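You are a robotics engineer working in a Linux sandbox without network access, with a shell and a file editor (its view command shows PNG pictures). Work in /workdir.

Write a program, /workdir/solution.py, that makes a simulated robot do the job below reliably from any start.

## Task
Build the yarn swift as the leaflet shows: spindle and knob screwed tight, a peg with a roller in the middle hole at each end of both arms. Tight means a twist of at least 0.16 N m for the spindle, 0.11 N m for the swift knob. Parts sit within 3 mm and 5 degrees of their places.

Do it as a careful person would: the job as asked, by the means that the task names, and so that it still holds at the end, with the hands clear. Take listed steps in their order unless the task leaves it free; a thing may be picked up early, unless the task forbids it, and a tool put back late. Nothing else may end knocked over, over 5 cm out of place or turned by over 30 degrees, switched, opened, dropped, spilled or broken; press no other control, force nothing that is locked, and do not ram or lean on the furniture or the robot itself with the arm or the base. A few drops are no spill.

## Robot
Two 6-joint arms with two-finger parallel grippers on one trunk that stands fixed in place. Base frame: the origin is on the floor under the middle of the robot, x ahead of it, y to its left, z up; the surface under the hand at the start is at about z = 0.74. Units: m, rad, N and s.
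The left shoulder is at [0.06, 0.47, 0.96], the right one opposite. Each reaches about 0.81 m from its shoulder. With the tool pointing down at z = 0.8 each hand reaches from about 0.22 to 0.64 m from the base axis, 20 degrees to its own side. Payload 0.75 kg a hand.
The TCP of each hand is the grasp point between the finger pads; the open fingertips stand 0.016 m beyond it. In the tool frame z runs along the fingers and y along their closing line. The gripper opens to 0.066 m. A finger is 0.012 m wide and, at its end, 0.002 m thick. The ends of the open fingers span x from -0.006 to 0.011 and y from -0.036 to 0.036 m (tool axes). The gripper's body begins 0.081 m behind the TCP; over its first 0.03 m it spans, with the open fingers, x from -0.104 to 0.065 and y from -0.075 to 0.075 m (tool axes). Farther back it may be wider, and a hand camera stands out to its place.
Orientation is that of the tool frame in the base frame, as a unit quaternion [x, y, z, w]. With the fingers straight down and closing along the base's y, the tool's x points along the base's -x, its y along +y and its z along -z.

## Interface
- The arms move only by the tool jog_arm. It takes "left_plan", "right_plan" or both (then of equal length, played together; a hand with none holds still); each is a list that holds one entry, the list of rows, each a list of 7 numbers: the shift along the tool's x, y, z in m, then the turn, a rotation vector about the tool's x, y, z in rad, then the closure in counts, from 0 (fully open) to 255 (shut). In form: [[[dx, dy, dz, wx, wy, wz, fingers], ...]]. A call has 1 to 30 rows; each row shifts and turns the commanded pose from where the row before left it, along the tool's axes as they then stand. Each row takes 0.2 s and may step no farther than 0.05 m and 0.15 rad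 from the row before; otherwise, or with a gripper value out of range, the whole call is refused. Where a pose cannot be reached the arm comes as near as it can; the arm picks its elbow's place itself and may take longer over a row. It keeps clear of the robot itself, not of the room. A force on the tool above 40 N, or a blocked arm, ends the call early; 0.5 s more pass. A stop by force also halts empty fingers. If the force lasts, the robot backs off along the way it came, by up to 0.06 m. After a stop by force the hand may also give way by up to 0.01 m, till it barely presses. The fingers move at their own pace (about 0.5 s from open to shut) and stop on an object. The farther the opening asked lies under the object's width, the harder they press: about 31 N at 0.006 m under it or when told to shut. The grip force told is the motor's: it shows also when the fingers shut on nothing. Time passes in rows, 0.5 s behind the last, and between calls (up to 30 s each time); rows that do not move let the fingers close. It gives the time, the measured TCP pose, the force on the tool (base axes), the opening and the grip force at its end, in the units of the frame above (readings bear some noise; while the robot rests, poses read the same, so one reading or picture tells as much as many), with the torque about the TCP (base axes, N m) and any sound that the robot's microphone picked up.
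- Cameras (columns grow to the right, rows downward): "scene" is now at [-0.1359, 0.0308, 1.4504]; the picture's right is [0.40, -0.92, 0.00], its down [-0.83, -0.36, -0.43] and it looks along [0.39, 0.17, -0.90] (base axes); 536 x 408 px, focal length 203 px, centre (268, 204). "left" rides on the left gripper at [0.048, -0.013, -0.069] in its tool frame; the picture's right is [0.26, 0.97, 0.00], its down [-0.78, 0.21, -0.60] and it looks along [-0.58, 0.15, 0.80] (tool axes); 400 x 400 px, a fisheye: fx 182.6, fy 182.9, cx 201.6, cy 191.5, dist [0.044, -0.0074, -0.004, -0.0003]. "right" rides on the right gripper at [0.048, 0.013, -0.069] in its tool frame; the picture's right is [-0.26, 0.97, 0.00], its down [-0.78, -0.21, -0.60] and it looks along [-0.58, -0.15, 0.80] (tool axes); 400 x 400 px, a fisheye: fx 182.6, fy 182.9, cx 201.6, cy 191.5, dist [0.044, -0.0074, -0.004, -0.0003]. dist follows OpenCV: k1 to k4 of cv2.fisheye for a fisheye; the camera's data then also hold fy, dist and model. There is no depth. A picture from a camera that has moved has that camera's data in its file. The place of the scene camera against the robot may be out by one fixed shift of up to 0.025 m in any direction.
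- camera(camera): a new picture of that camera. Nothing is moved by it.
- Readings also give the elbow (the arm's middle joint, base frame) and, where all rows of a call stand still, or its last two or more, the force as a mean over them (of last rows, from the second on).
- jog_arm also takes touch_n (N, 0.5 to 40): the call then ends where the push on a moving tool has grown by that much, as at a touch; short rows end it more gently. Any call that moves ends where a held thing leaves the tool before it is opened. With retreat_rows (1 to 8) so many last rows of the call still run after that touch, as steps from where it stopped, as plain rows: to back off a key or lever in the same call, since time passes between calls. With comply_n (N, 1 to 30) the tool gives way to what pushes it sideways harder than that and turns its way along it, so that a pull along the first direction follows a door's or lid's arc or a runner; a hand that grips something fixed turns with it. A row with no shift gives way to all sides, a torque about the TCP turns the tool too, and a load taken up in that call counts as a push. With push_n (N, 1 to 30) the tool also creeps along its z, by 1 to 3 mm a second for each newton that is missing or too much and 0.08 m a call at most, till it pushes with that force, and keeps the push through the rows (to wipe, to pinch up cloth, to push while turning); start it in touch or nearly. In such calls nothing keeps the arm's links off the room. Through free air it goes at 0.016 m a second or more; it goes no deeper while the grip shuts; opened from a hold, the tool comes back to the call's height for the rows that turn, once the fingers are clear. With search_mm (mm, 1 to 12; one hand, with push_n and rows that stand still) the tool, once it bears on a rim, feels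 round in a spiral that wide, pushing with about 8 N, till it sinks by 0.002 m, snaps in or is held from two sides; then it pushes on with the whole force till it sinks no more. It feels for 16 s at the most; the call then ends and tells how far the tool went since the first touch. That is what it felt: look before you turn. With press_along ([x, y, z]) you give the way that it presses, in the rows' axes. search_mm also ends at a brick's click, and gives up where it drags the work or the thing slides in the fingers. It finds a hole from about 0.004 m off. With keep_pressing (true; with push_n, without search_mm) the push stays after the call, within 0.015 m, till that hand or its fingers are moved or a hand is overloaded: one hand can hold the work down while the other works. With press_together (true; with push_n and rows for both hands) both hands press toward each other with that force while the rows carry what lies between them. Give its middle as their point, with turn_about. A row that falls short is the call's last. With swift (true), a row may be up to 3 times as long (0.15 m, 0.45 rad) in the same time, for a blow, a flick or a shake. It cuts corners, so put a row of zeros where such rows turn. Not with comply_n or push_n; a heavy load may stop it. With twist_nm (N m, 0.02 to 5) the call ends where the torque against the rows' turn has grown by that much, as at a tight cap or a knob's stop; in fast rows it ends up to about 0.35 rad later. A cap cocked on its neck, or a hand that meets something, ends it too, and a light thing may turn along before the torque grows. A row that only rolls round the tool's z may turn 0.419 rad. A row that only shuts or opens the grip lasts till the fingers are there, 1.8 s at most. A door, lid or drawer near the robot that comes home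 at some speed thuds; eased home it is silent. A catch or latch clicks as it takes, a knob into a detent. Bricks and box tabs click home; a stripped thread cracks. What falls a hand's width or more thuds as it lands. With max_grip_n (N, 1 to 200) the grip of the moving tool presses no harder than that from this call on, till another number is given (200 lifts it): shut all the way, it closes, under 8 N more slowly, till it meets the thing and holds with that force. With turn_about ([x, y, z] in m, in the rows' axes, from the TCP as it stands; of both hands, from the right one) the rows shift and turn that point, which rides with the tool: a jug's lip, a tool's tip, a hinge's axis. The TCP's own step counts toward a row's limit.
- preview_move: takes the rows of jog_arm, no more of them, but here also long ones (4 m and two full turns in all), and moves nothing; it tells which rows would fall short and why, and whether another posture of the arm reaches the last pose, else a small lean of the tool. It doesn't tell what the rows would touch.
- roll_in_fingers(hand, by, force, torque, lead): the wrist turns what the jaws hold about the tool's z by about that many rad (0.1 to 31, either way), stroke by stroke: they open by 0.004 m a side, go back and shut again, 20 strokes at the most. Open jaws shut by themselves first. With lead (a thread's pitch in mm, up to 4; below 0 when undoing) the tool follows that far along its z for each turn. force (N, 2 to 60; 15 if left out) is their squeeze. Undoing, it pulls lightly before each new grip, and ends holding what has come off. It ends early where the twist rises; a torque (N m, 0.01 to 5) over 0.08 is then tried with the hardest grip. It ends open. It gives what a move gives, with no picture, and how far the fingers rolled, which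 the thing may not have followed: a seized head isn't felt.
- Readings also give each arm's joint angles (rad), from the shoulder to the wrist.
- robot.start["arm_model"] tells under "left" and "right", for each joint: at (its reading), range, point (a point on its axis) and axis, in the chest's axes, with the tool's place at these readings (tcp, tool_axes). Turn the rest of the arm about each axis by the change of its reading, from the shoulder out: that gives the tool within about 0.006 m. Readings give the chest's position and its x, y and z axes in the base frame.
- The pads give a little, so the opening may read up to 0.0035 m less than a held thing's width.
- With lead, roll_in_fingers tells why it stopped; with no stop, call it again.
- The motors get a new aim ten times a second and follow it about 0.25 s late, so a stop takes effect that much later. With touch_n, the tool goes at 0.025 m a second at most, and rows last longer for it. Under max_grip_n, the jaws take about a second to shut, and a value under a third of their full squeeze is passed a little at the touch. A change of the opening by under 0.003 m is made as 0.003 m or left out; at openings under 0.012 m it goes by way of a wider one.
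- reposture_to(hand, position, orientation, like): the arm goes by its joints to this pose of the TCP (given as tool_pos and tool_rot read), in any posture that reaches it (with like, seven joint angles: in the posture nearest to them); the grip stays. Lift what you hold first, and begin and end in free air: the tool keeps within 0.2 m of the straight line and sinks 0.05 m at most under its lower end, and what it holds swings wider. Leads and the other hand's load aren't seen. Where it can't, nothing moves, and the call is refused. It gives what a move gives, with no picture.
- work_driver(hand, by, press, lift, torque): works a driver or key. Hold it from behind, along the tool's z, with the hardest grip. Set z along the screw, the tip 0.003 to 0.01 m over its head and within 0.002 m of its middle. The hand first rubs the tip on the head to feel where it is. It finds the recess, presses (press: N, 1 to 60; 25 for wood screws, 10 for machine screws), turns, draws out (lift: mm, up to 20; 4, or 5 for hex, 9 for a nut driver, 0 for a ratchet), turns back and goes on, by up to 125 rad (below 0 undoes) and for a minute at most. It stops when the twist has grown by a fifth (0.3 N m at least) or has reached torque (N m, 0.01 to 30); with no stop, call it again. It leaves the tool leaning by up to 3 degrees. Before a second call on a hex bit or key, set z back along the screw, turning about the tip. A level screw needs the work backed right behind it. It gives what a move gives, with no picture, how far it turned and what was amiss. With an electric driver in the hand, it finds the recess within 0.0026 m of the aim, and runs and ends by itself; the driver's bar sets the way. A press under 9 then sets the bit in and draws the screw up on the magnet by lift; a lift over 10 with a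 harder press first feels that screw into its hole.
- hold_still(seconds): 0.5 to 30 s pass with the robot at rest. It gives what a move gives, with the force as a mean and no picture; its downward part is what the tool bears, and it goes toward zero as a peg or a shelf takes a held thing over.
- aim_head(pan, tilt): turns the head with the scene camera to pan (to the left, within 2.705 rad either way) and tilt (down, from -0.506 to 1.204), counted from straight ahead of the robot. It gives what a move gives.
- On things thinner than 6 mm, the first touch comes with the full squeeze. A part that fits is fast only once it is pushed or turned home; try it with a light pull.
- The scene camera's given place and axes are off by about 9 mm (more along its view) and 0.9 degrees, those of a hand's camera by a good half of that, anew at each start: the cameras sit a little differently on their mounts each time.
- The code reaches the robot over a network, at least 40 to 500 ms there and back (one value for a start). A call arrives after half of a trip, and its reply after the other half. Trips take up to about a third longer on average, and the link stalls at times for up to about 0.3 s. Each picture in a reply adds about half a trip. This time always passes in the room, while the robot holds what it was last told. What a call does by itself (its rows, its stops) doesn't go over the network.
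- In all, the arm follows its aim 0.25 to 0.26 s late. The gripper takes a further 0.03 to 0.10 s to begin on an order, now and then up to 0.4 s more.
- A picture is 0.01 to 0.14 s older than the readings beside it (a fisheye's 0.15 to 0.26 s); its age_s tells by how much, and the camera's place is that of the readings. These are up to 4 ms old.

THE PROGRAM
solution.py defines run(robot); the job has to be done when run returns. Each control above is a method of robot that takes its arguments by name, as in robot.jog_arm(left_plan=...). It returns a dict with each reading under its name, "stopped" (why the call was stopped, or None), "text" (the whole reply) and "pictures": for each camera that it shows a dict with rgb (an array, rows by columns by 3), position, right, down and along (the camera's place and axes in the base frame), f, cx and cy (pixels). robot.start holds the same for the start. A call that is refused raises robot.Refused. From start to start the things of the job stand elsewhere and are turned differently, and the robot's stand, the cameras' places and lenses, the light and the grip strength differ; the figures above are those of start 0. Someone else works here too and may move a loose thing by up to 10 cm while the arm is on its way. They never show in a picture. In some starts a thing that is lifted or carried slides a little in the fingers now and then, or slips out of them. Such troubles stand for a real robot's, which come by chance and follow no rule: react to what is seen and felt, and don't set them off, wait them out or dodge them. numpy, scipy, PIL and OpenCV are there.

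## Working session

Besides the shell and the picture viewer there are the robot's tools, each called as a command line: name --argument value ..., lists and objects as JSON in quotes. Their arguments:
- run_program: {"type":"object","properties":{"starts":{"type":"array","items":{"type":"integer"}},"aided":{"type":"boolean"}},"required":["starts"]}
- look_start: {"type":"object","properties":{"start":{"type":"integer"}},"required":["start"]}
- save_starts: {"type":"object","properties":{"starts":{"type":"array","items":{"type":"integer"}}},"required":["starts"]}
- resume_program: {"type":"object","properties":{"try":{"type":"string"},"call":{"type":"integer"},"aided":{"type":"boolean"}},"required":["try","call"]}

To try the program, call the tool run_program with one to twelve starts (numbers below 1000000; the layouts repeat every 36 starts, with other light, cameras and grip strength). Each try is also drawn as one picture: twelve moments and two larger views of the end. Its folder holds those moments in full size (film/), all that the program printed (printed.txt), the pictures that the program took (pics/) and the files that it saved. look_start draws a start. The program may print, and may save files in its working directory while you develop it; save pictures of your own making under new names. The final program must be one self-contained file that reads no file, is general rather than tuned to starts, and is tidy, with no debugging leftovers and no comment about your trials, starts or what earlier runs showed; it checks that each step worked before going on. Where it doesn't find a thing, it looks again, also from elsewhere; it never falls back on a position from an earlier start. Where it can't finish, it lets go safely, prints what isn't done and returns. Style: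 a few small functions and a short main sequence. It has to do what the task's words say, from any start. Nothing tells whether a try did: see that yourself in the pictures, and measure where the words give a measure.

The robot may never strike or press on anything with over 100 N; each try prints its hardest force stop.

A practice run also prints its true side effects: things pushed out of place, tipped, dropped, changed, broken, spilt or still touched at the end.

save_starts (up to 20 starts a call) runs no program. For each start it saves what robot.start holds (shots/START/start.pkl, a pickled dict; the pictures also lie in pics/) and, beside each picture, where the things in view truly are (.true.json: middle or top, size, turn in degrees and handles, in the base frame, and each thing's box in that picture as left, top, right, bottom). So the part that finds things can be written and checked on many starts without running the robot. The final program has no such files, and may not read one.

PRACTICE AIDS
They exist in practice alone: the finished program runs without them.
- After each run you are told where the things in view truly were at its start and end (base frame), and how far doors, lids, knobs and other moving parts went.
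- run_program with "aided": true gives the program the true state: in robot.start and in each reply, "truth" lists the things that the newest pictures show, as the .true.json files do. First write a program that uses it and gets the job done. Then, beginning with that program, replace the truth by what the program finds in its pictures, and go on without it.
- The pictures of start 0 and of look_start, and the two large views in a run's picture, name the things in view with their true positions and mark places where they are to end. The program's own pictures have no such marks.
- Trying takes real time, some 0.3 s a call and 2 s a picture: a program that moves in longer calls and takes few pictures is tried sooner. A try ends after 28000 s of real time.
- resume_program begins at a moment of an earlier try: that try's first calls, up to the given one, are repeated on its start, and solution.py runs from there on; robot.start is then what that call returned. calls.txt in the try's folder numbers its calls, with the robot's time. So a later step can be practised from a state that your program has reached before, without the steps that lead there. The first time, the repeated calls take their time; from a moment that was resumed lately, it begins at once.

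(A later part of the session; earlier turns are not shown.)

```bash
cd /workdir && ls src dev && wc -l src/*.py dev/*.py && cat src/a_geometry.py src/b_parts.py
```

```text
dev:
allt.pkl
armfit.py
armrows.pkl
base0.py
base1.py
bundle.pkl
bundle.py
cam.py
colfit.py
core0.py
ed.py
finger.py
fitted.pkl
fitted.txt
harness.py
jfit.py
k0.py
lg
lib.py
maps.py
mk.sh
mont.py
mounts.pkl
ov.py
parts0.py
raw.py
replay.py
stats.py
tr.py
worlds.py
x0.py

src:
a_geometry.py
b_parts.py
c_vision.py
d_filter.py
e_arm.py
f_plan.py
g_find.py
h_skills.py
i_work.py
j_main.py
    97 src/a_geometry.py
   123 src/b_parts.py
   187 src/c_vision.py
   171 src/d_filter.py
   201 src/e_arm.py
   179 src/f_plan.py
   144 src/g_find.py
   268 src/h_skills.py
   188 src/i_work.py
    86 src/j_main.py
    49 dev/armfit.py
    26 dev/base0.py
    72 dev/base1.py
    53 dev/bundle.py
    33 dev/cam.py
    23 dev/colfit.py
   115 dev/core0.py
     5 dev/ed.py
    81 dev/finger.py
    93 dev/harness.py
    25 dev/jfit.py
    25 dev/k0.py
     6 dev/lib.py
    22 dev/maps.py
    15 dev/mont.py
    12 dev/ov.py
    75 dev/parts0.py
    12 dev/raw.py
    25 dev/replay.py
    25 dev/stats.py
    10 dev/tr.py
     9 dev/worlds.py
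    34 dev/x0.py
  2489 total
"""Builds the yarn swift of the leaflet.

The hand cameras find the parts by colour and then follow them by their outlines.
One Kalman filter holds the places of all parts together with the errors of the
arms and of the camera mounts, so every move is aimed by what was last seen.
"""
import itertools

import cv2
import numpy as np
from scipy.spatial import ConvexHull
from scipy.spatial.transform import Rotation

MM, DEG = 1e-3, np.pi / 180
TABLE = 0.74
X, Y, Z = np.eye(3)
norm, inv = np.linalg.norm, np.linalg.inv


class Trouble(Exception):
    """A step did not work as planned."""


# ---------------------------------------------------------------- geometry

def rot(vector):
    """The rotation matrix for a rotation vector; like its neighbours it also takes stacks."""
    return Rotation.from_rotvec(np.reshape(vector, (-1, 3))).as_matrix().reshape(*np.shape(vector), 3)


def frame(point=(0, 0, 0), R=np.eye(3)):
    T = np.zeros((*np.broadcast_shapes(np.shape(point)[:-1], R.shape[:-2]), 4, 4))
    T[..., :3, :3], T[..., :3, 3], T[..., 3, 3] = R, point, 1
    return T


def turned(axis, angle):
    return frame(R=rot(np.multiply.outer(angle, axis)))


def apply(T, points):
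    return points @ T[..., :3, :3].swapaxes(-1, -2) + (T[..., None, :3, 3] if T.ndim > 2 else T[:3, 3])


def unit(v):
    return v / (norm(v, axis=-1, keepdims=True) + 1e-12)


def raised(T, height):
    return frame(np.multiply.outer(height, Z)) @ T


def nudge(T, step):
    """Shifts T by step[:3] and turns it about its own origin by step[3:]."""
    return frame(T[..., :3, 3] + step[..., :3], rot(step[..., 3:]) @ T[..., :3, :3])


def gap(A, B):
    """The step that nudges A onto B."""
    return np.r_[B[:3, 3] - A[:3, 3], Rotation.from_matrix(B[:3, :3] @ A[:3, :3].T).as_rotvec()]


def between(A, B, pace):
    """Poses from just after A to B, at most pace (and three times as many rad) apart."""
    step = gap(A, B)
    count = int(max(norm(step[:3]), norm(step[3:]) / 3) / pace) + 1
    return nudge(A, np.outer(np.arange(1, count + 1) / count, step))


def about(point, R=np.eye(3)):
    """Turns a step about this point, in the axes R, into a step about the origin."""
    x, y, z = point
    M = np.zeros((6, 6))
    M[:3, :3] = M[3:, 3:] = R
    M[:3, 3:] = np.array([[0, -z, y], [z, 0, -x], [-y, x, 0]]) @ R
    return M


def spread(x, y, z, rx, ry, rz):
    """Standard deviations of a pose, given in mm and degrees."""
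    return np.array([x * MM, y * MM, z * MM, rx * DEG, ry * DEG, rz * DEG])


def heading(v):
    return np.arctan2(v[1], v[0])


def wrap(angle, period=2 * np.pi):
    return (angle + period / 2) % period - period / 2


def turn_onto(a, b):
    """The shortest rotation that takes the direction a to b."""
    axis = np.cross(a, b)
    return rot(unit(axis) * np.arctan2(norm(axis), a @ b))


# ---------------------------------------------------------------- shapes, in mm

# Red, green and blue of a top face over those of the table; then the shade of a side face.
COLOURS = dict(
    walnut=(.80, .57, .44, .45), pale=(1.53, 1.14, .76, .53), red=(1.3, .66, .47, .48),
    black=(.55, .48, .44, .42), white=(1.72, 1.5, 1.35, .48), green=(.65, .97, .55, .46),
    yellow=(1.72, 1.37, .44, .57), brass=(1.3, .95, .4, .55), steel=(1.15, 1., .92, .7),
    peg=(1.5, 1.1, .72, .72), rack=(1.19, .79, .48, .55), finger=(.3, .27, .25, .9))


class Solid:
    """A convex body with its faces and with sample points along its edges."""

    def __init__(self, corners, colour, shade=1.0, step=1.5):
        self.corners = corners = np.array(corners, float) * MM
        self.colour = np.array(COLOURS[colour]) * [shade, shade, shade, 1]
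        self.shiny = colour == "steel"
        hull = ConvexHull(corners)
        self.planes = np.unique(hull.equations.round(7), axis=0)
        normals, edges, long = hull.equations[:, :3], [], []
        for i, k in np.ndindex(hull.neighbors.shape):
            j = hull.neighbors[i, k]
            a, b = corners[np.delete(hull.simplices[i], k)]
            length = norm(b - a)
            if j > i and normals[i] @ normals[j] < .9995 and length > .3 * MM:
                n = int(np.ceil(length / (step * MM)))
                edges += [(a + (b - a) * (m + .5) / n, (b - a) / n, normals[i], normals[j]) for m in range(n)]
                long += [length > 70 * MM] * n
        self.edges, self.long = np.array(edges), np.array(long)


def box(xs, ys, zs, colour, **more):
    return Solid(list(itertools.product(xs, ys, zs)), colour, **more)


def circles(profile, x=0):
    angles = np.arange(32) * np.pi / 16
    return [(x + d / 2 * np.cos(a), d / 2 * np.sin(a), z) for d, z in profile for a in angles]


def lathe(profile, colour, **more):
    """A round body from (diameter, height) pairs."""
    return Solid(circles(profile), colour, **more)


def rod(diameter, low, high, colour, **more):
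    return lathe([(diameter, low), (diameter, high)], colour, **more)


class Bore(Solid):
    """A dark upright hole, from the inner rim of its chamfer down."""

    def __init__(self, diameter, low, high, colour, x=0):
        super().__init__(circles([(diameter, low), (diameter, high)], x), colour, shade=.33)
        self.radius, self.ends = diameter / 2 * MM, np.array([(x, 0, low), (x, 0, high)]) * MM
        rim = self.edges[:, 0, 2] / MM > high - .01
        self.edges, self.long = self.edges[rim], self.long[rim]
        self.edges[:, 2], self.edges[:, 3] = Z, -Z


def bar(length, colour, notch_up, bore, peg_holes=()):
    def level(z):
        return z if notch_up else 20 - z

    end = length / 2
    cheek = [(14.3, 10), (14.3, 18.5), (15.8, 20), (end, 20), (end, 10)]
    return [box((-end, end), (-14, 14), (level(0), 10), colour),
            *[Solid([(side * x, y, level(z)) for x, z in cheek for y in (-14, 14)], colour) for side in (-1, 1)],
            Bore(bore, *sorted((level(1), level(9))), colour),
            *[Bore(10.4, 5, 19, colour, side * x) for x in peg_holes for side in (-1, 1)]]


def fingers(opening):
    """The two fingers in the tool frame."""
    shape = [(-1.4, 0, 16.9), (8.5, 0, 16.9), (-1.4, 1.6, 16.9), (8.5, 1.6, 16.9),
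             (-29.4, 7.8, -60), (23.5, 7.8, -60), (-29.4, 20, -60), (23.5, 36, -60)]
    return [Solid([(x, side * (opening / MM / 2 + y), z) for x, y, z in shape], "finger") for side in (-1, 1)]


def knuckles(opening):
    """The bulges at the fingers' roots, which also hide part of the picture."""
    shape = [(x, y, z) for x, z in ((13, -16), (33, -45), (33, -75), (0, -75)) for y in (5, 45)]
    return [Solid([(x, side * (opening / MM / 2 + y), z) for x, y, z in shape], "finger", step=99) for side in (-1, 1)]


BASE, FOOT, SPINDLE, SLEEVE, THRUST = "swift base", "cross foot", "spindle", "riser sleeve", "thrust washer"
PALE, RED, WASHER, KNOB = "pale arm", "red arm", "top washer", "swift knob"
PEG, ROLLER, RACK = "wooden peg", "yarn roller", "peg block"
BARS = (BASE, FOOT, PALE, RED)
RACK_HOLES = (-45, 0, 45, 90, -90)  # the last one is the spindle's
SHAPES = {
    BASE: bar(260, "walnut", True, 10.6),
    FOOT: bar(260, "walnut", False, 10.6),
    PALE: bar(390, "pale", True, 10.8, (120, 150, 180)),
    RED: bar(390, "red", False, 10.8, (120, 150, 180)),
    SPINDLE: [rod(28, 18, 34, "brass"), rod(8, 0, 18, "steel"), rod(10, 34, 90, "steel"), rod(6, 90, 104, "steel")],
    SLEEVE: [rod(26, 0, 20, "black"), Bore(11, 1, 19, "black")],
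    THRUST: [rod(44, 0, 8, "white"), Bore(11, 1, 7, "white")],
    WASHER: [rod(26, 0, 8, "green"), Bore(11, 1, 7, "green")],
    KNOB: [lathe([(34, 0), (34, 15), (24, 20)], "walnut", shade=1.1)],
    PEG: [rod(10, 0, 85, "peg")],
    ROLLER: [lathe([(21, 45), (32, 48), (32, 50)], "yellow"), rod(21, 5, 45, "yellow"),
             lathe([(32, 0), (32, 2), (21, 5)], "yellow"), Bore(11, 1, 49, "yellow")],
    RACK: [box((-110, 110), (-30, 30), (0, 22), "rack")],
}


class Body:
    """Solids that move as one."""

    def __init__(self, solids, pose=None):
        self.solids = solids
        corners = np.vstack([solid.corners for solid in solids])
        self.low, self.high = corners.min(0), corners.max(0)
        self.bounds = np.c_[np.vstack([np.eye(3), -np.eye(3)]), np.r_[-self.high, self.low]]
        if pose is not None:
            self.pose = pose


PLATE = Body([box((-240, 183), (-600, 600), (770, 832), "black", step=999)], np.eye(4))
MOUNTS = Body([box((-100, 170), (y - 110, y + 110), (832, 1050), "black", step=999) for y in (-470, 470)], np.eye(4))
```

```bash
cd /workdir && cat src/c_vision.py src/d_filter.py
```

```text
# ---------------------------------------------------------------- pictures

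TINT = np.eye(3) - 1 / 6  # counts a change of hue twice as much as one of brightness
SHADOW = .82  # the table's brightness right beside a thing


class View:
    """A picture of a fisheye hand camera."""

    def __init__(self, picture, camera, screens):
        self.image = cv2.GaussianBlur(picture["rgb"].astype(np.float32), (0, 0), .6)
        self.camera, self.screens = camera, screens
        self.focal = np.array([picture["f"], picture["fy"]])
        self.middle = np.array([picture["cx"], picture["cy"]])
        self.angles = np.linspace(0, 1.45, 500)
        self.radii = self.angles * np.polyval([*picture["dist"][::-1], 1], self.angles ** 2)

    def project(self, points):
        p = apply(inv(self.camera.pose), points)
        r = np.hypot(p[..., 0], p[..., 1]) + 1e-12
        scale = np.interp(np.arctan2(r, p[..., 2]), self.angles, self.radii) / r
        return self.middle + self.focal * p[..., :2] * scale[..., None]

    def rays(self, pixels):
        p = (pixels - self.middle) / self.focal
        r = norm(p, axis=-1, keepdims=True) + 1e-12
        angle, pose = np.interp(r, self.radii, self.angles), self.camera.pose
        return pose[:3, 3], np.concatenate([np.sin(angle) * p / r, np.cos(angle)], -1) @ pose[:3, :3].T

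    def on_plane(self, pixels, z):
        eye, rays = self.rays(pixels)
        return eye + rays * (z - eye[2]) / np.minimum(rays[..., 2:], -.01)

    def sample(self, pixels, image=None):
        image = self.image if image is None else image.astype(np.float32)
        return cv2.remap(image, pixels.astype(np.float32), None, cv2.INTER_LINEAR)

    def inside(self, pixels):
        return norm(pixels - self.middle, axis=-1) < 186


def resemblance(colours, colour, hue_leeway, light_leeway):
    """How much, from 0 to 1, these colours look like that one."""
    hue = norm(unit(colours) - unit(colour), axis=-1)
    light = np.log(norm(colours, axis=-1) / norm(colour) + 1e-3)
    return np.exp(-(hue / hue_leeway) ** 4 - (light / light_leeway) ** 4)


def bareness(colours):
    return resemblance(colours, np.full(3, SHADOW), .065, .7)


def enter(planes, eye, rays):
    """Where rays enter a convex body: whether, how far from the eye and through which face."""
    slope = planes[:, :3] @ rays.T
    reach = -(planes[:, :3] @ eye + planes[:, 3])[:, None] / (slope + 1e-15)
    front = np.where(slope < 0, reach, -9)
    near, far = front.max(0), np.where(slope < 0, 9, reach).min(0)
    return (near < far) & (far > 0), near, front


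def cast(view, pixels, bodies):
    """What these pixels should show: depth, number of the body (-1: the table) and colour."""
    eye, rays = view.rays(pixels)
    depth, owner, colour = np.full(len(rays), 9.), np.full(len(rays), -1), np.ones_like(rays)
    for number, body in enumerate(bodies):
        pose = body.pose
        start, along = (eye - pose[:3, 3]) @ pose[:3, :3], rays @ pose[:3, :3]
        some = np.flatnonzero(enter(body.bounds, start, along)[0])
        for solid in body.solids[::-1]:  # its bores come first, and take their rays from the rest
            if not len(some):
                break
            if isinstance(solid, Bore):
                reach = (solid.ends[:, 2:] - start[2]) / along[some, 2]
                hit = norm(start + reach[1, :, None] * along[some] - solid.ends[1], axis=1) < solid.radius + .1 * MM
                hit &= along[some, 2] < 0
                near, up, tested, some = reach[0], np.ones(len(some)), some, some[~hit]
            else:
                hit, near, front = enter(solid.planes, start, along[some])
                up, tested = (solid.planes[:, :3] @ pose[2, :3])[front.argmax(0)].clip(-.4, 1), some
            hit &= (near < depth[tested]) & (near > 0)
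            depth[tested[hit]], owner[tested[hit]] = near[hit], number
            colour[tested[hit]] = np.outer(solid.colour[3] + (1 - solid.colour[3]) * up[hit], solid.colour[:3])
    return depth, owner, colour


EDGE = np.dtype([("local", float, 3), ("point", float, 3), ("step", float, 3), ("owner", int), ("long", bool),
                 ("shiny", bool), ("pixel", float, 2), ("normal", float, 2), ("mean", float, 3),
                 ("contrast", float, 3), ("weight", float), ("crease", bool)])


def contours(body, number, eye):
    """The points on a body's rims and creases that face the eye."""
    pose, found = body.pose, []
    for solid in body.solids:
        points, steps, one, other = solid.edges.transpose(1, 0, 2)
        sight = (eye - pose[:3, 3]) @ pose[:3, :3] - points
        sees_one, sees_other = (sight * one).sum(1) > 0, (sight * other).sum(1) > 0
        keep = (sees_one != sees_other) | sees_one & ((one * other).sum(1) < .8)
        edges = np.zeros(keep.sum(), EDGE)
        edges["local"], edges["long"], edges["crease"] = points[keep], solid.long[keep], (sees_one & sees_other)[keep]
        edges["point"], edges["step"] = apply(pose, points[keep]), steps[keep] @ pose[:3, :3].T
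        edges["owner"], edges["shiny"] = number, solid.shiny
        found.append(edges)
    return np.concatenate(found)


def outline(view, bodies, others):
    """The edges of these bodies that the picture should show, with the contrast across each."""
    eye = view.camera.pose[:3, 3]
    edges = np.concatenate([contours(body, number, eye) for number, body in enumerate(bodies)])
    edges["pixel"] = view.project(edges["point"])
    tangent = view.project(edges["point"] + edges["step"]) - edges["pixel"]
    edges["normal"] = unit(tangent[:, ::-1] * [-1, 1])
    spaced = np.diff(np.cumsum(norm(tangent, axis=1).clip(0, 2)) // 2, prepend=0) > 0
    edges = edges[spaced & view.inside(edges["pixel"])]
    across = edges["pixel"] + np.array([0, .9, -.9, 2.3, -2.3])[:, None, None] * edges["normal"]
    free = (cast(view, np.vstack(across[[0, 3, 4]]), view.screens)[1].reshape(3, -1) < 0).all(0)
    edges, across = edges[free], across[:, free]
    depth, owner, colour = cast(view, np.vstack(across), [*bodies, *others])
    colour[owner < 0] = SHADOW
    depth, owner, colour = depth.reshape(5, -1), owner.reshape(5, -1), colour.reshape(5, -1, 3)
    edges["mean"] = colour[1:].mean(0)
    edges["contrast"] = (colour[1::2] - colour[2::2]).mean(0) / edges["mean"] @ TINT
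    size = norm(edges["contrast"], axis=1)
    clutter = norm((colour[1:3] - colour[3:]) / edges["mean"] @ TINT, axis=2).sum(0)
    edges["weight"] = np.where(edges["shiny"], .5, (size / .4).clip(0, 1) ** 2 * size / (size + 1.5 * clutter + 1e-6))
    plain = depth[0] > norm(edges["point"] - eye, axis=1) - .7 * MM
    return edges[plain & (owner[1:3] == edges["owner"]).any(0) & (edges["weight"] > .15)]


def likeness(edges, difference):
    """How strongly, and how well (0 to 1), colour differences across edges agree with those expected."""
    seen = difference / edges["mean"] @ TINT
    size = np.sqrt(np.einsum("...k,...k", seen, seen)) + 1e-6
    strength = np.where(edges["shiny"], size, np.einsum("...k,...k", seen, unit(edges["contrast"])))
    enough = np.where(edges["shiny"], .25, .5 * norm(edges["contrast"], axis=1))
    return strength, (strength / enough).clip(0, 1) * (strength / size) ** 2


def match(view, edges, pixels, reach):
    """Looks across each edge for its place in the picture; gives those places and how good they are."""
    offsets = np.arange(-reach - 1.5, reach + 1.6, .5)
    profile = view.sample(pixels + offsets[:, None, None] * edges["normal"])
    strength, good = likeness(edges, profile[4:] - profile[:-4])
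    before, here, after, offsets = strength[:-2], strength[1:-1], strength[2:], offsets[3:-3]
    good = good[1:-1] * (here >= before) * (here > after)
    merit = good * np.exp(-.5 * (offsets[:, None] / reach) ** 2) * (1 + .1 * here.clip(0, 2))
    best = merit.argmax(0), np.arange(len(edges))
    fine = .25 * ((before - after) / np.minimum(before - 2 * here + after, -1e-6))[best].clip(-1, 1)
    return pixels + (offsets[best[0]] + fine)[:, None] * edges["normal"], good[best] * (good[best] > .2)


def search(view, edges, guesses):
    """Anneals random guesses (body, guess, step) toward the steps that lay the edges best on the picture."""
    def moved(some, steps):
        steps = steps[some["owner"]].swapaxes(0, 1)
        return view.project(some["point"] + steps[..., :3] + np.cross(steps[..., 3:], some["point"]))

    some = np.concatenate([kind[::len(kind) // 50 + 1] for kind in (edges[edges["long"]], edges[~edges["long"]])])
    doubt = np.std(moved(some, guesses[:, :50]) - some["pixel"])
    best, scale, count = np.zeros_like(guesses[:, :1]), 1., guesses.shape[1]
    while doubt * scale > 1.2:
        guesses = np.roll(guesses, 7, axis=1)
        steps = np.concatenate([best, best[:, np.arange(count) % best.shape[1]] + scale * guesses], 1)
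        pixels, width = moved(some, steps), np.clip(doubt * scale / 2.5, 1.5, 4) * some["normal"]
        good = likeness(some, view.sample(pixels + width) - view.sample(pixels - width))[1]
        merit = good @ some["weight"] / some["weight"].sum()
        merit -= .006 * ((pixels - some["pixel"]) ** 2).mean((1, 2)) / doubt ** 2
        best, scale = steps[:, np.argsort(-merit)[:12]], scale * .5
    return moved(edges, best[:, :1])[0]


def slopes(view, edges):
    """How far each edge moves along its normal, in pixels, for a step about the origin."""
    pixels = view.project(edges["point"] + np.vstack([np.zeros(3), 1e-5 * np.eye(3)])[:, None])
    slope = ((pixels[1:] - pixels[0]) * edges["normal"]).sum(2).T / 1e-5
    return pixels[0], np.c_[slope, np.cross(edges["point"], slope)]


def share_found(edges, found, ends_apart):
    """The share of a body's outline that was found; if asked, the lesser of those for its ends and its long sides."""
    weight = edges["weight"] * ~edges["shiny"] * ~edges["crease"]
    kinds = [weight * kind for kind in (edges["long"], ~edges["long"]) if ends_apart and weight @ kind > 10] or [weight]
    return min(kind @ found / max(kind.sum(), 1e-6) for kind in kinds)


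# ---------------------------------------------------------------- the filter

ON_TABLE = spread(1, 1, .02, .01, .01, 1)


class Node:
    """A pose, relative to a parent, that the filter estimates."""

    def __init__(self, world, parent, local, doubt):
        self.world, self.parent, self.local = world, parent, local
        self.block = slice(len(world.cov), len(world.cov) + len(doubt))
        world.cov = np.pad(world.cov, (0, len(doubt)))
        world.cov[self.block, self.block] = np.diag(doubt ** 2)
        world.nodes.append(self)

    @property
    def pose(self):
        return self.parent.pose @ self.local if self.parent else self.local

    def corrected(self, local, step):
        return nudge(local, step)

    def lever(self):
        """The step of this pose, about the origin, for a change of each of the filter's numbers."""
        lever = self.parent.lever() if self.parent else np.zeros((6, len(self.world.cov)))
        lever[:, self.block] = about(self.pose[:3, 3], self.parent.pose[:3, :3] if self.parent else np.eye(3))
        return lever


class Part(Node, Body):
    """A thing on the table (no parent), in a hand or in the swift."""

    def __init__(self, world, kind):
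        Node.__init__(self, world, None, np.eye(4), ON_TABLE)
        Body.__init__(self, SHAPES[kind])
        self.kind, self.known, self.missing, self.loose, self.dropped = kind, False, True, False, False
        self.seat, self.shown, self.found, self.votes = None, 0., 0., 0.

    @property
    def centre(self):
        return apply(self.pose, (self.low + self.high) / 2)

    def put(self, parent, pose, doubt, pivot=None):
        """Forgets the old estimate and starts from this pose in the base frame."""
        self.parent, self.local, self.known = parent, inv(parent.pose) @ pose if parent else pose, True
        self.world.cov[self.block] = self.world.cov[:, self.block] = 0
        self.loosen(doubt, pivot)

    def loosen(self, doubt, pivot=None):
        """Allows for a shift of this size, and a turn about the pivot, in the parent's axes."""
        lever = np.eye(6) if pivot is None else about(pivot - self.local[:3, 3])
        self.world.cov[self.block, self.block] += lever * doubt ** 2 @ lever.T
        self.loose = True

    def tie_to(self, camera):
        """Makes a place that was read off a picture share the errors of that camera."""
        lever, sight = inv(about(self.pose[:3, 3])) @ camera.lever(), self.centre - camera.pose[:3, 3]
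        lever[:3] -= np.outer(sight / sight[2], lever[2])
        lever[3:5] = 0
        mixing = np.eye(len(self.world.cov))
        mixing[self.block] += lever
        self.world.cov = mixing @ self.world.cov @ mixing.T

    def lineage(self):
        """This part and those that carry it, down to the one on the table or in a hand."""
        return [self] + (self.parent.lineage() if isinstance(self.parent, Part) else [])

    def family(self):
        return [self] + [part for child in self.world.parts if child.parent is self for part in child.family()]


class Fixture(Body):
    """Solids that ride on a hand."""

    def __init__(self, arm, solids):
        super().__init__(solids)
        self.parent, self.lever = arm, arm.lever

    @property
    def pose(self):
        return self.parent.pose


class World:
    """All estimated poses and their covariance."""

    def __init__(self):
        self.nodes, self.cov, self.random = [], np.zeros((0, 0)), np.random.default_rng(0)
        self.parts = [Part(self, kind) for kind in [*SHAPES, *[PEG, ROLLER] * 3]]
        self.arms, self.bare, self.backdrop = [], 0, TABLE

    def known(self, but=()):
        return [part for part in self.parts if part.known and part not in but]

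    def all(self, kind):
        return [part for part in self.parts if part.kind == kind]

    def memory(self):
        return self.cov.copy(), [vars(node).copy() for node in self.nodes]

    def recall(self, memory):
        self.cov = memory[0]
        for node, state in zip(self.nodes, memory[1]):
            vars(node).update(state)

    def fit(self, view, bodies, needed=.35):
        """Corrects the estimate by the outlines of these bodies; gives those that the picture confirms."""
        before, others = [node.local for node in self.nodes], self.known(but=bodies)
        levers = np.array([body.lever() for body in bodies]) - view.camera.lever()
        change, trusted = np.zeros(len(self.cov)), np.ones(len(bodies), bool)

        def residuals():
            poses = np.array([body.pose for body in bodies])[edges["owner"]]
            edges["point"] = np.einsum("nij,nj->ni", poses[:, :3, :3], edges["local"]) + poses[:, :3, 3]
            pixels, slope = slopes(view, edges)
            return ((places - pixels) * edges["normal"]).sum(1), slope

        def solve(slack):
            miss, slope = residuals()
            weight = good * edges["weight"] * ~edges["shiny"] / (1 + (miss / slack) ** 2) / .8 ** 2
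            information, pull = np.zeros_like(self.cov), np.zeros_like(change)
            for number in np.flatnonzero(trusted):
                own = edges["owner"] == number
                weighed = levers[number].T @ (slope[own].T * weight[own])
                information += weighed @ slope[own] @ levers[number]
                pull += weighed @ miss[own]
            cov = np.linalg.solve(np.eye(len(change)) + self.cov @ information, self.cov)
            change[:] = cov @ (pull + information @ change)
            for node, local in zip(self.nodes, before):
                node.local = node.corrected(local, change[node.block])
            return (cov + cov.T) / 2

        edges = outline(view, bodies, others)
        for body in bodies:
            body.shown = body.found = 0.0
        if len(edges) < 8:
            return []
        values, vectors = np.linalg.eigh(self.cov)
        draws = vectors * np.sqrt(values.clip(0)) @ self.random.standard_normal((len(values), 500))
        start = search(view, edges, 1.3 * (levers @ draws).swapaxes(1, 2))
        for reach in (4, 3, 2):
            if reach < 4 and len(again := outline(view, bodies, others)) >= 8:
                edges, start = again, again["pixel"]
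            places, good = match(view, edges, start, reach)
            solve(99 if reach == 4 else reach / 3)
            solve(reach / 4)
        found = (abs(residuals()[0]) < 1) * (good / .6).clip(0, 1)
        for number, body in enumerate(bodies):
            own = edges["owner"] == number
            body.shown = edges["weight"][own] @ ~edges["shiny"][own]
            body.found = share_found(edges[own], found[own], body.parent is None)
            trusted[number] = body.shown > 8 and body.found > needed
        self.cov = solve(.5)
        note(view, edges, found)  #dev
        return list(itertools.compress(bodies, trusted))

    def follow(self, view):
        """Fits the parts that should lie still, then one by one those that may have moved."""
        groups = {None: []}
        for part in sorted(self.known(), key=lambda part: len(part.lineage())):
            groups.setdefault(next((other for other in part.lineage() if other.loose), None), []).append(part)
        seen = [part for group in groups.values() if group for part in self.fit(view, group)]
        for part in seen:
            part.loosen(.08 * ON_TABLE)
            part.loose = part.missing = False
        for part in self.known(but=seen):
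            plain = part.shown > 25 and norm(gap(view.camera.pose, part.pose)[:2]) < .25
            part.missing |= plain and part.found < .25 and part.parent is None and len(part.family()) == 1
        return seen
```

```bash
cd /workdir && cat src/e_arm.py src/f_plan.py
```

```text
# ---------------------------------------------------------------- the arms

LOWEST = np.array([-3.0, -1.78, .36, -1.9, .12, -2.95])
HIGHEST = np.array([3.0, 1.20, 2.75, 1.9, 2.15, 2.95])
LAG = np.array([4.5, 0, 7, 3, 3, 5]) * 1e-3  # rad by which friction keeps each joint short of its aim
LIFT_LAG = np.array([0, .024, 0, 0, 0, 0])  # and so much more for each metre of reach
RUN_UP = np.array([24, 40, 30, 24, 26, 32]) * 1e-3  # rad that bring each joint to a steady slide
STIFFNESS = np.array([170, 200, 220, 30, 80, 30])  # N m / rad
WOBBLE = spread(1.2, 1.2, .8, .25, .25, .6)  # the part of the tool's error that changes from pose to pose
WIDE, EMPTY = .066, .004


def shoulder(side):
    return np.array([.06, .47 * side, .96])


def forward(side, joints):
    """The tool's pose, and its step for a turn of each joint."""
    links = ((0, 0, 0), (.0595, 0, .3), (0, 0, .3), (0, 0, 0), (0, 0, 0), (0, 0, .1998))
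    T, axes, pivots = frame(shoulder(side)), [], []
    for angle, axis, link in zip(np.moveaxis(joints, -1, 0), (-side * Z, Y, Y, -side * Z, Y, -side * Z), links):
        T = T @ turned(axis, angle)
        axes.append(T[..., :3, :3] @ axis)
        pivots.append(T[..., :3, 3])
        T = T @ frame(link)
    return T, np.moveaxis(np.concatenate([np.cross(axes, T[..., :3, 3] - np.array(pivots)), axes], -1), 0, -1)


def backward(side, T):
    """The joint angles for a pose of the tool, whether or not the joints go so far."""
    x, y, z = np.moveaxis(T[..., :3, 3] - .1998 * T[..., :3, 2] - shoulder(side), -1, 0)
    upper, crook = np.hypot(.0595, .3), np.arctan2(.0595, .3)
    bend = np.arccos(np.clip((x * x + y * y + z * z - upper ** 2 - .09) / (.6 * upper), -1, 1))
    swing = np.arctan2(y, x)
    lean = np.arctan2(np.hypot(x, y), z) - np.arctan2(.3 * np.sin(bend), upper + .3 * np.cos(bend))
    M = np.moveaxis(turned(Y, -lean - bend) @ turned(Z, -swing) @ T, (-2, -1), (0, 1))
    return np.stack([-side * swing, lean - crook, bend + crook, -side * np.arctan2(M[1, 2], M[0, 2]),
                     np.arccos(np.clip(M[2, 2], -1, 1)), -side * np.arctan2(M[2, 1], -M[2, 0])], -1)


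def leeway(joints):
    """How far the nearest joint is from its limit."""
    return np.minimum(joints - LOWEST, HIGHEST - joints).min(-1)


class Arm(Node):
    """One arm with its camera. Its pose is the true one: the reading plus the estimated errors.

    These are the wobble (6), the joints' offsets (6) and sag (3), and the shoulder's shift (3).
    """

    def __init__(self, world, robot, name):
        super().__init__(world, None, np.zeros(18), np.r_[WOBBLE, .02, .015, .015, .05, .03, .03, [.02] * 3, [.005] * 3])
        self.robot, self.name, self.side = robot, name, 1 if name == "left" else -1
        self.take_in(robot.start)
        self.aim, self.closure, self.push, self.looked_at = self.reading, 0, 0, self.joints
        self.aim_known, self.sag, self.lead = False, np.array([0, -.007, -.011, 0, 0, 0]), np.zeros(6)
        picture = robot.start["pictures"][name]
        axes = Rotation.from_matrix(np.array([picture[key] for key in ("right", "down", "along")]).T).as_matrix()
        mount = inv(self.reading) @ frame(picture["position"], axes)
        self.camera = Node(world, self, mount, spread(4, 4, 5, .3, .3, .3))
        self.table_colour = np.array([130., 148, 162])
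        world.arms.append(self)

    def errors(self, joints):
        steps = forward(self.side, joints)[1]
        same = np.broadcast_to(np.eye(6), steps.shape)
        return np.concatenate([same, steps, (steps * steps[..., 2:3, :])[..., [1, 2, 4]], same[..., :3]], -1)

    @property
    def load(self):
        return next((part for part in self.world.parts if part.parent is self), None)

    @property
    def pose(self):
        return nudge(self.reading, self.effect @ self.local)

    def corrected(self, local, step):
        return local + step

    def lever(self):
        lever = np.zeros((6, len(self.world.cov)))
        lever[:, self.block] = about(self.pose[:3, 3]) @ self.effect
        return lever

    def pose_at(self, joints):
        return nudge(forward(self.side, joints)[0], self.errors(joints) @ self.local)

    def joints_for(self, pose):
        """The joint readings at which the tool truly has this pose."""
        joints = backward(self.side, pose)
        for _ in range(2):
            joints = backward(self.side, nudge(pose, -self.errors(joints) @ self.local))
        return joints

    def take_in(self, reply):
        turn = Rotation.from_quat(reply[self.name + "_tool_rot"]).as_matrix()
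        self.reading = frame(reply[self.name + "_tool_pos"], turn)
        self.joints = backward(self.side, self.reading)
        self.effect = self.errors(self.joints)
        self.opening = reply[self.name + "_grip_width"]
        self.force, self.twist = np.array(reply[self.name + "_contact_force"]), reply[self.name + "_ft_torque"][2]
        return reply

    def call(self, control, **how):
        """Uses one of the robot's own routines, which leave it aiming about where it is."""
        reply = self.take_in(getattr(self.robot, control)(hand=self.name, **how))
        self.aim, self.aim_known = self.reading, False
        return reply

    def send(self, aims, **how):
        """Commands these poses, a row each, and keeps track of where the robot is aiming."""
        for first in range(0, len(aims), 30):
            poses = [self.aim, *aims[first:first + 30]]
            rows = [[*gap(np.eye(4), inv(a) @ b).tolist(), self.closure] for a, b in zip(poses, poses[1:])]
            reply = self.take_in(self.robot.jog_arm(**{self.name + "_plan": [rows]}, **how))
            self.aim = poses[-1]
            if reply["stopped"]:
                self.aim, self.aim_known = self.reading, False
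                raise Trouble(reply["stopped"])
            if self.load and self.opening < EMPTY:
                raise Trouble(f"the {self.load.kind} has slipped out")
        return reply

    def regain_aim(self):
        """Tells the robot, in free air, to aim just where it is thought to."""
        if not self.aim_known:
            joints = self.joints.clip(LOWEST + .1, HIGHEST - .1)
            pose = forward(self.side, joints)[0]
            self.call("reposture_to", position=pose[:3, 3].tolist(), like=np.insert(joints, 2, 0).tolist(),
                      orientation=Rotation.from_matrix(pose[:3, :3]).as_quat().tolist())
            self.aim, self.aim_known = pose, True

    def run(self, way, push=0, **how):
        """Goes through these joint angles, aiming off by what sag, friction and a downward push will take."""
        aims, levers = [self.aim], -forward(self.side, way)[1][:, 2]
        for row, (last, joints, lever) in enumerate(zip([self.joints, *way], way, levers), 1):
            bent = lever * np.interp(row, (0, 3 if push else 1), (self.push, push)) / STIFFNESS
            self.lead = np.clip(self.lead + 2 * (joints - last), -LAG - 2 * LIFT_LAG * lever, LAG)
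            self.lead[1] *= push <= 0
            aim = np.clip(joints + self.sag + self.lead + bent, LOWEST, HIGHEST)
            aims += list(between(aims[-1], forward(self.side, aim)[0], .048))
        self.push = push
        return self.send(aims[1:], **how)

    def line(self, pose, pace=.02):
        """Moves straight to a pose, by at most pace a row."""
        return self.run(self.joints_for(between(self.pose, pose, pace)))

    def approach(self, pose, trust=.7):
        """Comes down on a pose in free air, always in the same way, and learns from what is amiss."""
        joints, above = self.joints_for(raised(pose, [0, .005]))
        run_up = RUN_UP * np.where([0, 1, 1, 0, 1, 0], np.sign(above - joints), [1, 0, 0, -1, 0, 1])
        self.run(joints + np.outer([1, 1, .8, .6, .45, .3, .15, 0], run_up))
        say('approach', mm(gap(pose, self.pose)))  #dev
        self.sag += trust * np.clip(joints - self.joints, -.02, .02)

    def grip(self, opening):
        before, self.closure = self.closure, int(np.clip(round(255 * (1 - opening / WIDE)), 0, 255))
        if self.closure != before:
            self.send([self.aim])

    def steady_twist(self):
        return np.mean([self.twist] + [self.robot.hold_still(seconds=.5)[self.name + "_ft_torque"][2] for _ in range(3)])

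    def picture(self):
        """Takes a picture and scales its colours to those of the table."""
        kept = np.exp(-.02 - norm(self.joints - self.looked_at) / .8)
        wobble, cov = slice(self.block.start, self.block.start + 6), self.world.cov
        self.local, self.looked_at = self.local * np.r_[[kept] * 6, [1] * 12], self.joints
        cov[wobble] *= kept
        cov[:, wobble] *= kept
        cov[wobble, wobble] += np.diag((1 - kept ** 2) * WOBBLE ** 2 + spread(0, 0, 0, .1, .1, .4) ** 2)
        hand = Fixture(self, fingers(self.opening) + knuckles(self.opening))
        view = View(self.robot.camera(camera=self.name)["pictures"][self.name], self.camera, [PLATE, hand])
        pixels = np.mgrid[10:400:12, 10:300:12].reshape(2, -1).T
        x, y, _ = view.on_plane(pixels, TABLE).T
        bare = view.inside(pixels) & (.2 < x) & (x < .65) & (-.35 < y) & (y < .85)
        colours = view.sample(pixels[None])[0]
        bare &= cast(view, pixels, view.screens + self.world.known())[1] < 0
        bare &= resemblance(colours, self.table_colour, .08, 1.5) > .5
        if bare.sum() > 20:
            self.table_colour = np.median(colours[bare], 0)
        view.image /= self.table_colour.astype(np.float32)
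        return view

    def look(self):
        """Takes a picture and corrects the estimate by it; gives the parts that it confirms."""
        self.view = self.picture()
        return self.world.follow(self.view)

    def find_camera(self):
        """Finds how the camera sits on the hand from the outlines of the fingers."""
        for opening in (WIDE, .04, .02):
            self.grip(opening)
            view = self.picture()
            view.screens = [Fixture(self, knuckles(self.opening) + [box((-60, 20), (-99, 99), (-70, -42), "finger", step=999)])]
            self.world.fit(view, [Fixture(self, fingers(self.opening))], needed=.25)
        self.grip(WIDE)


# ---------------------------------------------------------------- room to move

CELL, CORNER, GRID = 2 * MM, np.array([-.1, -.9]), (1050, 550)
DOWN = turned(Y, np.pi)


def cells(points):
    return ((points[..., :2] - CORNER) / CELL).round().astype(int).clip(0, np.array(GRID[::-1]) - 1)


def disc(radius):
    return cv2.getStructuringElement(cv2.MORPH_ELLIPSE, (2 * round(radius / CELL) + 1,) * 2)


def heights_of(bodies):
    """A map of how high these bodies stand."""
    heights = np.full(GRID, TABLE, np.float32)
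    solids = [apply(body.pose, solid.corners) for body in bodies for solid in body.solids]
    for corners in sorted(solids, key=lambda corners: corners[:, 2].max()):
        cv2.fillConvexPoly(heights, cv2.convexHull(cells(corners).astype(np.int32)), corners[:, 2].max())
    return heights


class Relief:
    """The heights of all that stands in the way of a hand."""

    def __init__(self, world, but=(), more=()):
        self.widened = {0: np.maximum(world.backdrop, heights_of([PLATE, MOUNTS, *world.known(but), *more]))}

    def room(self, points, margin):
        """How far the lowest of these points is above all that stands within the margin."""
        if margin not in self.widened:
            self.widened[margin] = cv2.dilate(self.widened[0], disc(margin))
        column, row = np.moveaxis(cells(points), -1, 0)
        return (points[..., 2] - self.widened[margin][row, column]).min(-1)

    def bare_under(self, body, poses, margin):
        """Whether the table is free under a body in each of these poses."""
        points = apply(poses, lattice(body.low, body.high, .02))
        return self.room(points * (1, 1, 0) + (TABLE + MM) * Z, margin) > 0


def lattice(low, high, spacing):
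    counts = np.ceil(np.subtract(high, low) / spacing).astype(int) + 1
    return np.array(list(itertools.product(*map(np.linspace, low, high, counts))))


def finger_points(opening):
    ends = np.array([solid.corners for solid in fingers(opening)]).reshape(2, 2, 2, 2, 3)
    along, across = np.array([0, .06, .13, .2, .3, .42, .55, .7, .85, 1, 1.15]), np.linspace(0, 1, 5)
    return np.einsum("ai,bj,faybk->fyijk", [1 - along, along], [1 - across, across], ends).reshape(-1, 3)


HOUSING = np.vstack([lattice((-104, -75, -81), (65, 75, -81), 22), lattice((-104, -75, -150), (65, 75, -115), 45),
                     lattice((35, -28, -66), (62, 28, -66), 28), lattice((-45, -45, -240), (45, 45, -190), 45)]) * MM


def travel(arm, goal):
    """Takes the hand up, over all that is in the way, and down to a pose."""
    load, start = arm.load, arm.pose
    relief, points = Relief(arm.world, but=[load]), np.vstack([HOUSING, finger_points(arm.opening)[::4]])
    if load:
        points = np.vstack([points, apply(load.local, lattice(load.low, load.high, .03))])
    for level, bow in itertools.product(np.arange(.78, 1.1, .02), (0, -.06, .06, -.12)):
        tops = [raised(pose, max(0, level - pose[2, 3])) for pose in (start, goal)]
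        first, last = arm.joints_for(np.array(tops)).clip(LOWEST, HIGHEST)
        middle = backward(arm.side, frame(bow * X) @ forward(arm.side, (first + last) / 2)[0])
        share = np.linspace(0, 1, int(max(abs(last - first).max() / .12, norm(gap(*tops)[:3]) / .03)) + 2)[:, None]
        across = (first + share * (last - first) + share * (1 - share) * (4 * middle - 2 * (first + last))).clip(LOWEST, HIGHEST)
        if relief.room(apply(arm.pose_at(across), points), .02).min() > .018:
            up, down = between(start, tops[0], .025), between(tops[1], goal, .025)
            return arm.run(np.vstack([arm.joints_for(up), across[1:], arm.joints_for(down)]).clip(LOWEST, HIGHEST))
    raise Trouble("no free way for the hand")


# ---------------------------------------------------------------- choosing grasps

# Where the pads take a part (along its length, and height), how far the fingertips go beyond, and its width there.
HOLDS = {kind: np.array(hold) * MM for kind, hold in {
    **dict.fromkeys(BARS, (28, 10, 5, 28)), SPINDLE: (0, 26, 6, 28), SLEEVE: (0, 10, 6, 26), THRUST: (0, 5, 4, 44),
    WASHER: (0, 5, 4, 26), KNOB: (0, 9, 6, 34), PEG: (0, 58, 7, 10), ROLLER: (0, 49, 9, 32)}.items()}
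TIP = np.array([3.5, 0, 16.9]) * MM
PITCHES = np.array([0, *[sign * angle for angle in (10, 20, 28, 35, 45, 55, 65, 78, 90, 102, 115, 125, 135, 150, 165)
                         for sign in (1, -1)], 180]) * DEG
NEVER = 1e3


def twins(part, pose):
    """The poses in which the part looks and fits the same."""
    if part.kind in BARS:
        return pose @ turned(Z, [0, np.pi])
    level = np.arctan2(pose[2, 1], pose[2, 0]) if abs(pose[2, 2]) < .7 else 0
    poses = pose @ turned(Z, level + np.arange(24) * 15 * DEG)
    return poses if part.kind in (SPINDLE, KNOB) else np.vstack([poses, poses @ raised(DOWN, part.high[2])])


def tool_on(part, poses, pitch):
    """The tool's poses for holding a part, drawn back so that the fingertips clear the table."""
    along, height, bite, width = HOLDS[part.kind]
    tools = poses @ frame((along, 0, height)) @ turned(Y, pitch) @ DOWN @ frame(bite * Z - TIP)
    tips = np.vstack([solid.corners[:4] for solid in fingers(width + 10 * MM)])
    low = (TABLE + MM - apply(tools, tips)[..., 2].min(-1)) / np.maximum(-tools[..., 2, 2], .1)
    return tools @ frame(np.multiply.outer(low.clip(0, bite), -Z))


def strain(arm, tools, opening, relief):
    """How awkward these poses of the tool are: tilted, near a joint's limit or close to things."""
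    cost, some = np.full(tools.shape[:-2], NEVER), tools[..., 2, 2] < -.3
    some[some] = leeway(backward(arm.side, tools[some])) > -.1
    if some.any():
        tools = tools[some]
        joints = arm.joints_for(tools)
        tips, housing = apply(tools, finger_points(opening)), apply(tools, HOUSING)
        free = np.minimum(leeway(joints), (joints[:, 2] - LOWEST[2]) / 2.5)
        possible = (free > .06) & (relief.room(tips, 2 * MM) > 0) & (relief.room(housing, 10 * MM) > 3 * MM)
        cost[some] = np.where(possible, 2 * np.arccos(-tools[:, 2, 2].clip(-1, 1)) ** 2 + 4 * (.3 - free).clip(0)
                              + .03 * joints[:, 5] ** 2 + .6 * (relief.room(tips, 6 * MM) < 0)
                              + .3 * (relief.room(tips, 10 * MM) < 0) + .6 * (relief.room(housing, .02) < .012), NEVER)
    return cost


def holds(part, pose, relief):
    """The strain of holding a part in this pose, for each arm, pitch of the fingers and twin pose."""
    tools = tool_on(part, twins(part, pose), PITCHES[:, None])
    return np.array([strain(arm, tools, HOLDS[part.kind][3] + 14 * MM, relief) for arm in part.world.arms])


def resting(part, spot, yaw=0., lying=False):
    """The pose of a part that stands or lies on the table with its middle over this spot."""
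    pose = turned(Z, yaw) @ turned(Y, (98 if part.kind == SPINDLE else 90) * DEG * lying)
    corners = apply(pose, np.vstack([solid.corners for solid in part.solids]))
    return frame([*(spot[:2] - apply(pose, (part.low + part.high) / 2)[:2]), TABLE - corners[:, 2].min()]) @ pose


def free_places(part, relief, middle, count, yaw=0., lying=False):
    """Poses of a part on bare table, well apart, near this middle and if possible with room around."""
    spots = lattice((.24, -.45), (.58, .85), .012)
    poses = frame(np.c_[spots, np.zeros(len(spots))]) @ resting(part, np.zeros(2), yaw, lying)
    cost, found = norm((spots - middle[:2]) * [.6, 1], axis=1), []
    for margin, price in ((.01, NEVER), (.02, .06), (.035, .04)):
        cost[cost < NEVER] += price * ~relief.bare_under(part, poses[cost < NEVER], margin)
    while len(found) < count and cost.min() < NEVER:
        found.append(poses[cost.argmin()])
        cost[norm(spots - spots[cost.argmin()], axis=1) < .06] = NEVER
    return found


def stopovers(part, relief):
    """Poses on the table in which a part could be set down and taken anew."""
    stands = part.kind not in (SPINDLE, PEG)
    lies = part.kind not in BARS and (part.pose[2, 2] < .7 or not stands)
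    stops = free_places(part, relief, np.array([.32, 0]), 5 * stands)
    for middle in np.array([(.33, 0), (.36, .45), (.36, -.3)]):
        for yaw in np.arange(8 if lies or part.kind in BARS else 0) * np.pi / 4:
            stops += free_places(part, relief, middle, 2, yaw, lies)
        stops += free_places(part, relief, middle, int(stands and lies))
    return stops


def route(part, goal):
    """The easiest way to bring a part to a goal, if need be setting it down to change hand or grasp.

    Gives the strain and the first leg: the arm, the tool's pose on the part and where to set it down (None: the goal).
    """
    relief = Relief(part.world, but=[part])
    first, last = holds(part, part.pose, relief), holds(part, goal, relief).min(2)
    stops = [None] + (stopovers(part, relief) if (first.min(2) + last).min() > 2 else [])
    ends = [last] + [holds(part, stop, relief).min(2) + .7 for stop in stops[1:]]
    ends = np.array(ends)
    onward = np.r_[0, [NEVER] * (len(ends) - 1)]
    for _ in range(2):
        onward = np.minimum(onward, ((ends[:, None] + ends).min((2, 3)) + onward).min(1))
    total = first + (ends + onward[:, None, None])[..., None]
    stop, arm, pitch, twin = np.unravel_index(total.argmin(), total.shape)
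    grasp = inv(part.pose) @ tool_on(part, twins(part, part.pose)[twin], PITCHES[pitch])
    say('route', part.kind, total.min(), 'stop', stop, part.world.arms[arm].name, 'pitch', PITCHES[pitch] / DEG)  #dev
    return total.min(), part.world.arms[arm], grasp, stops[stop]
```

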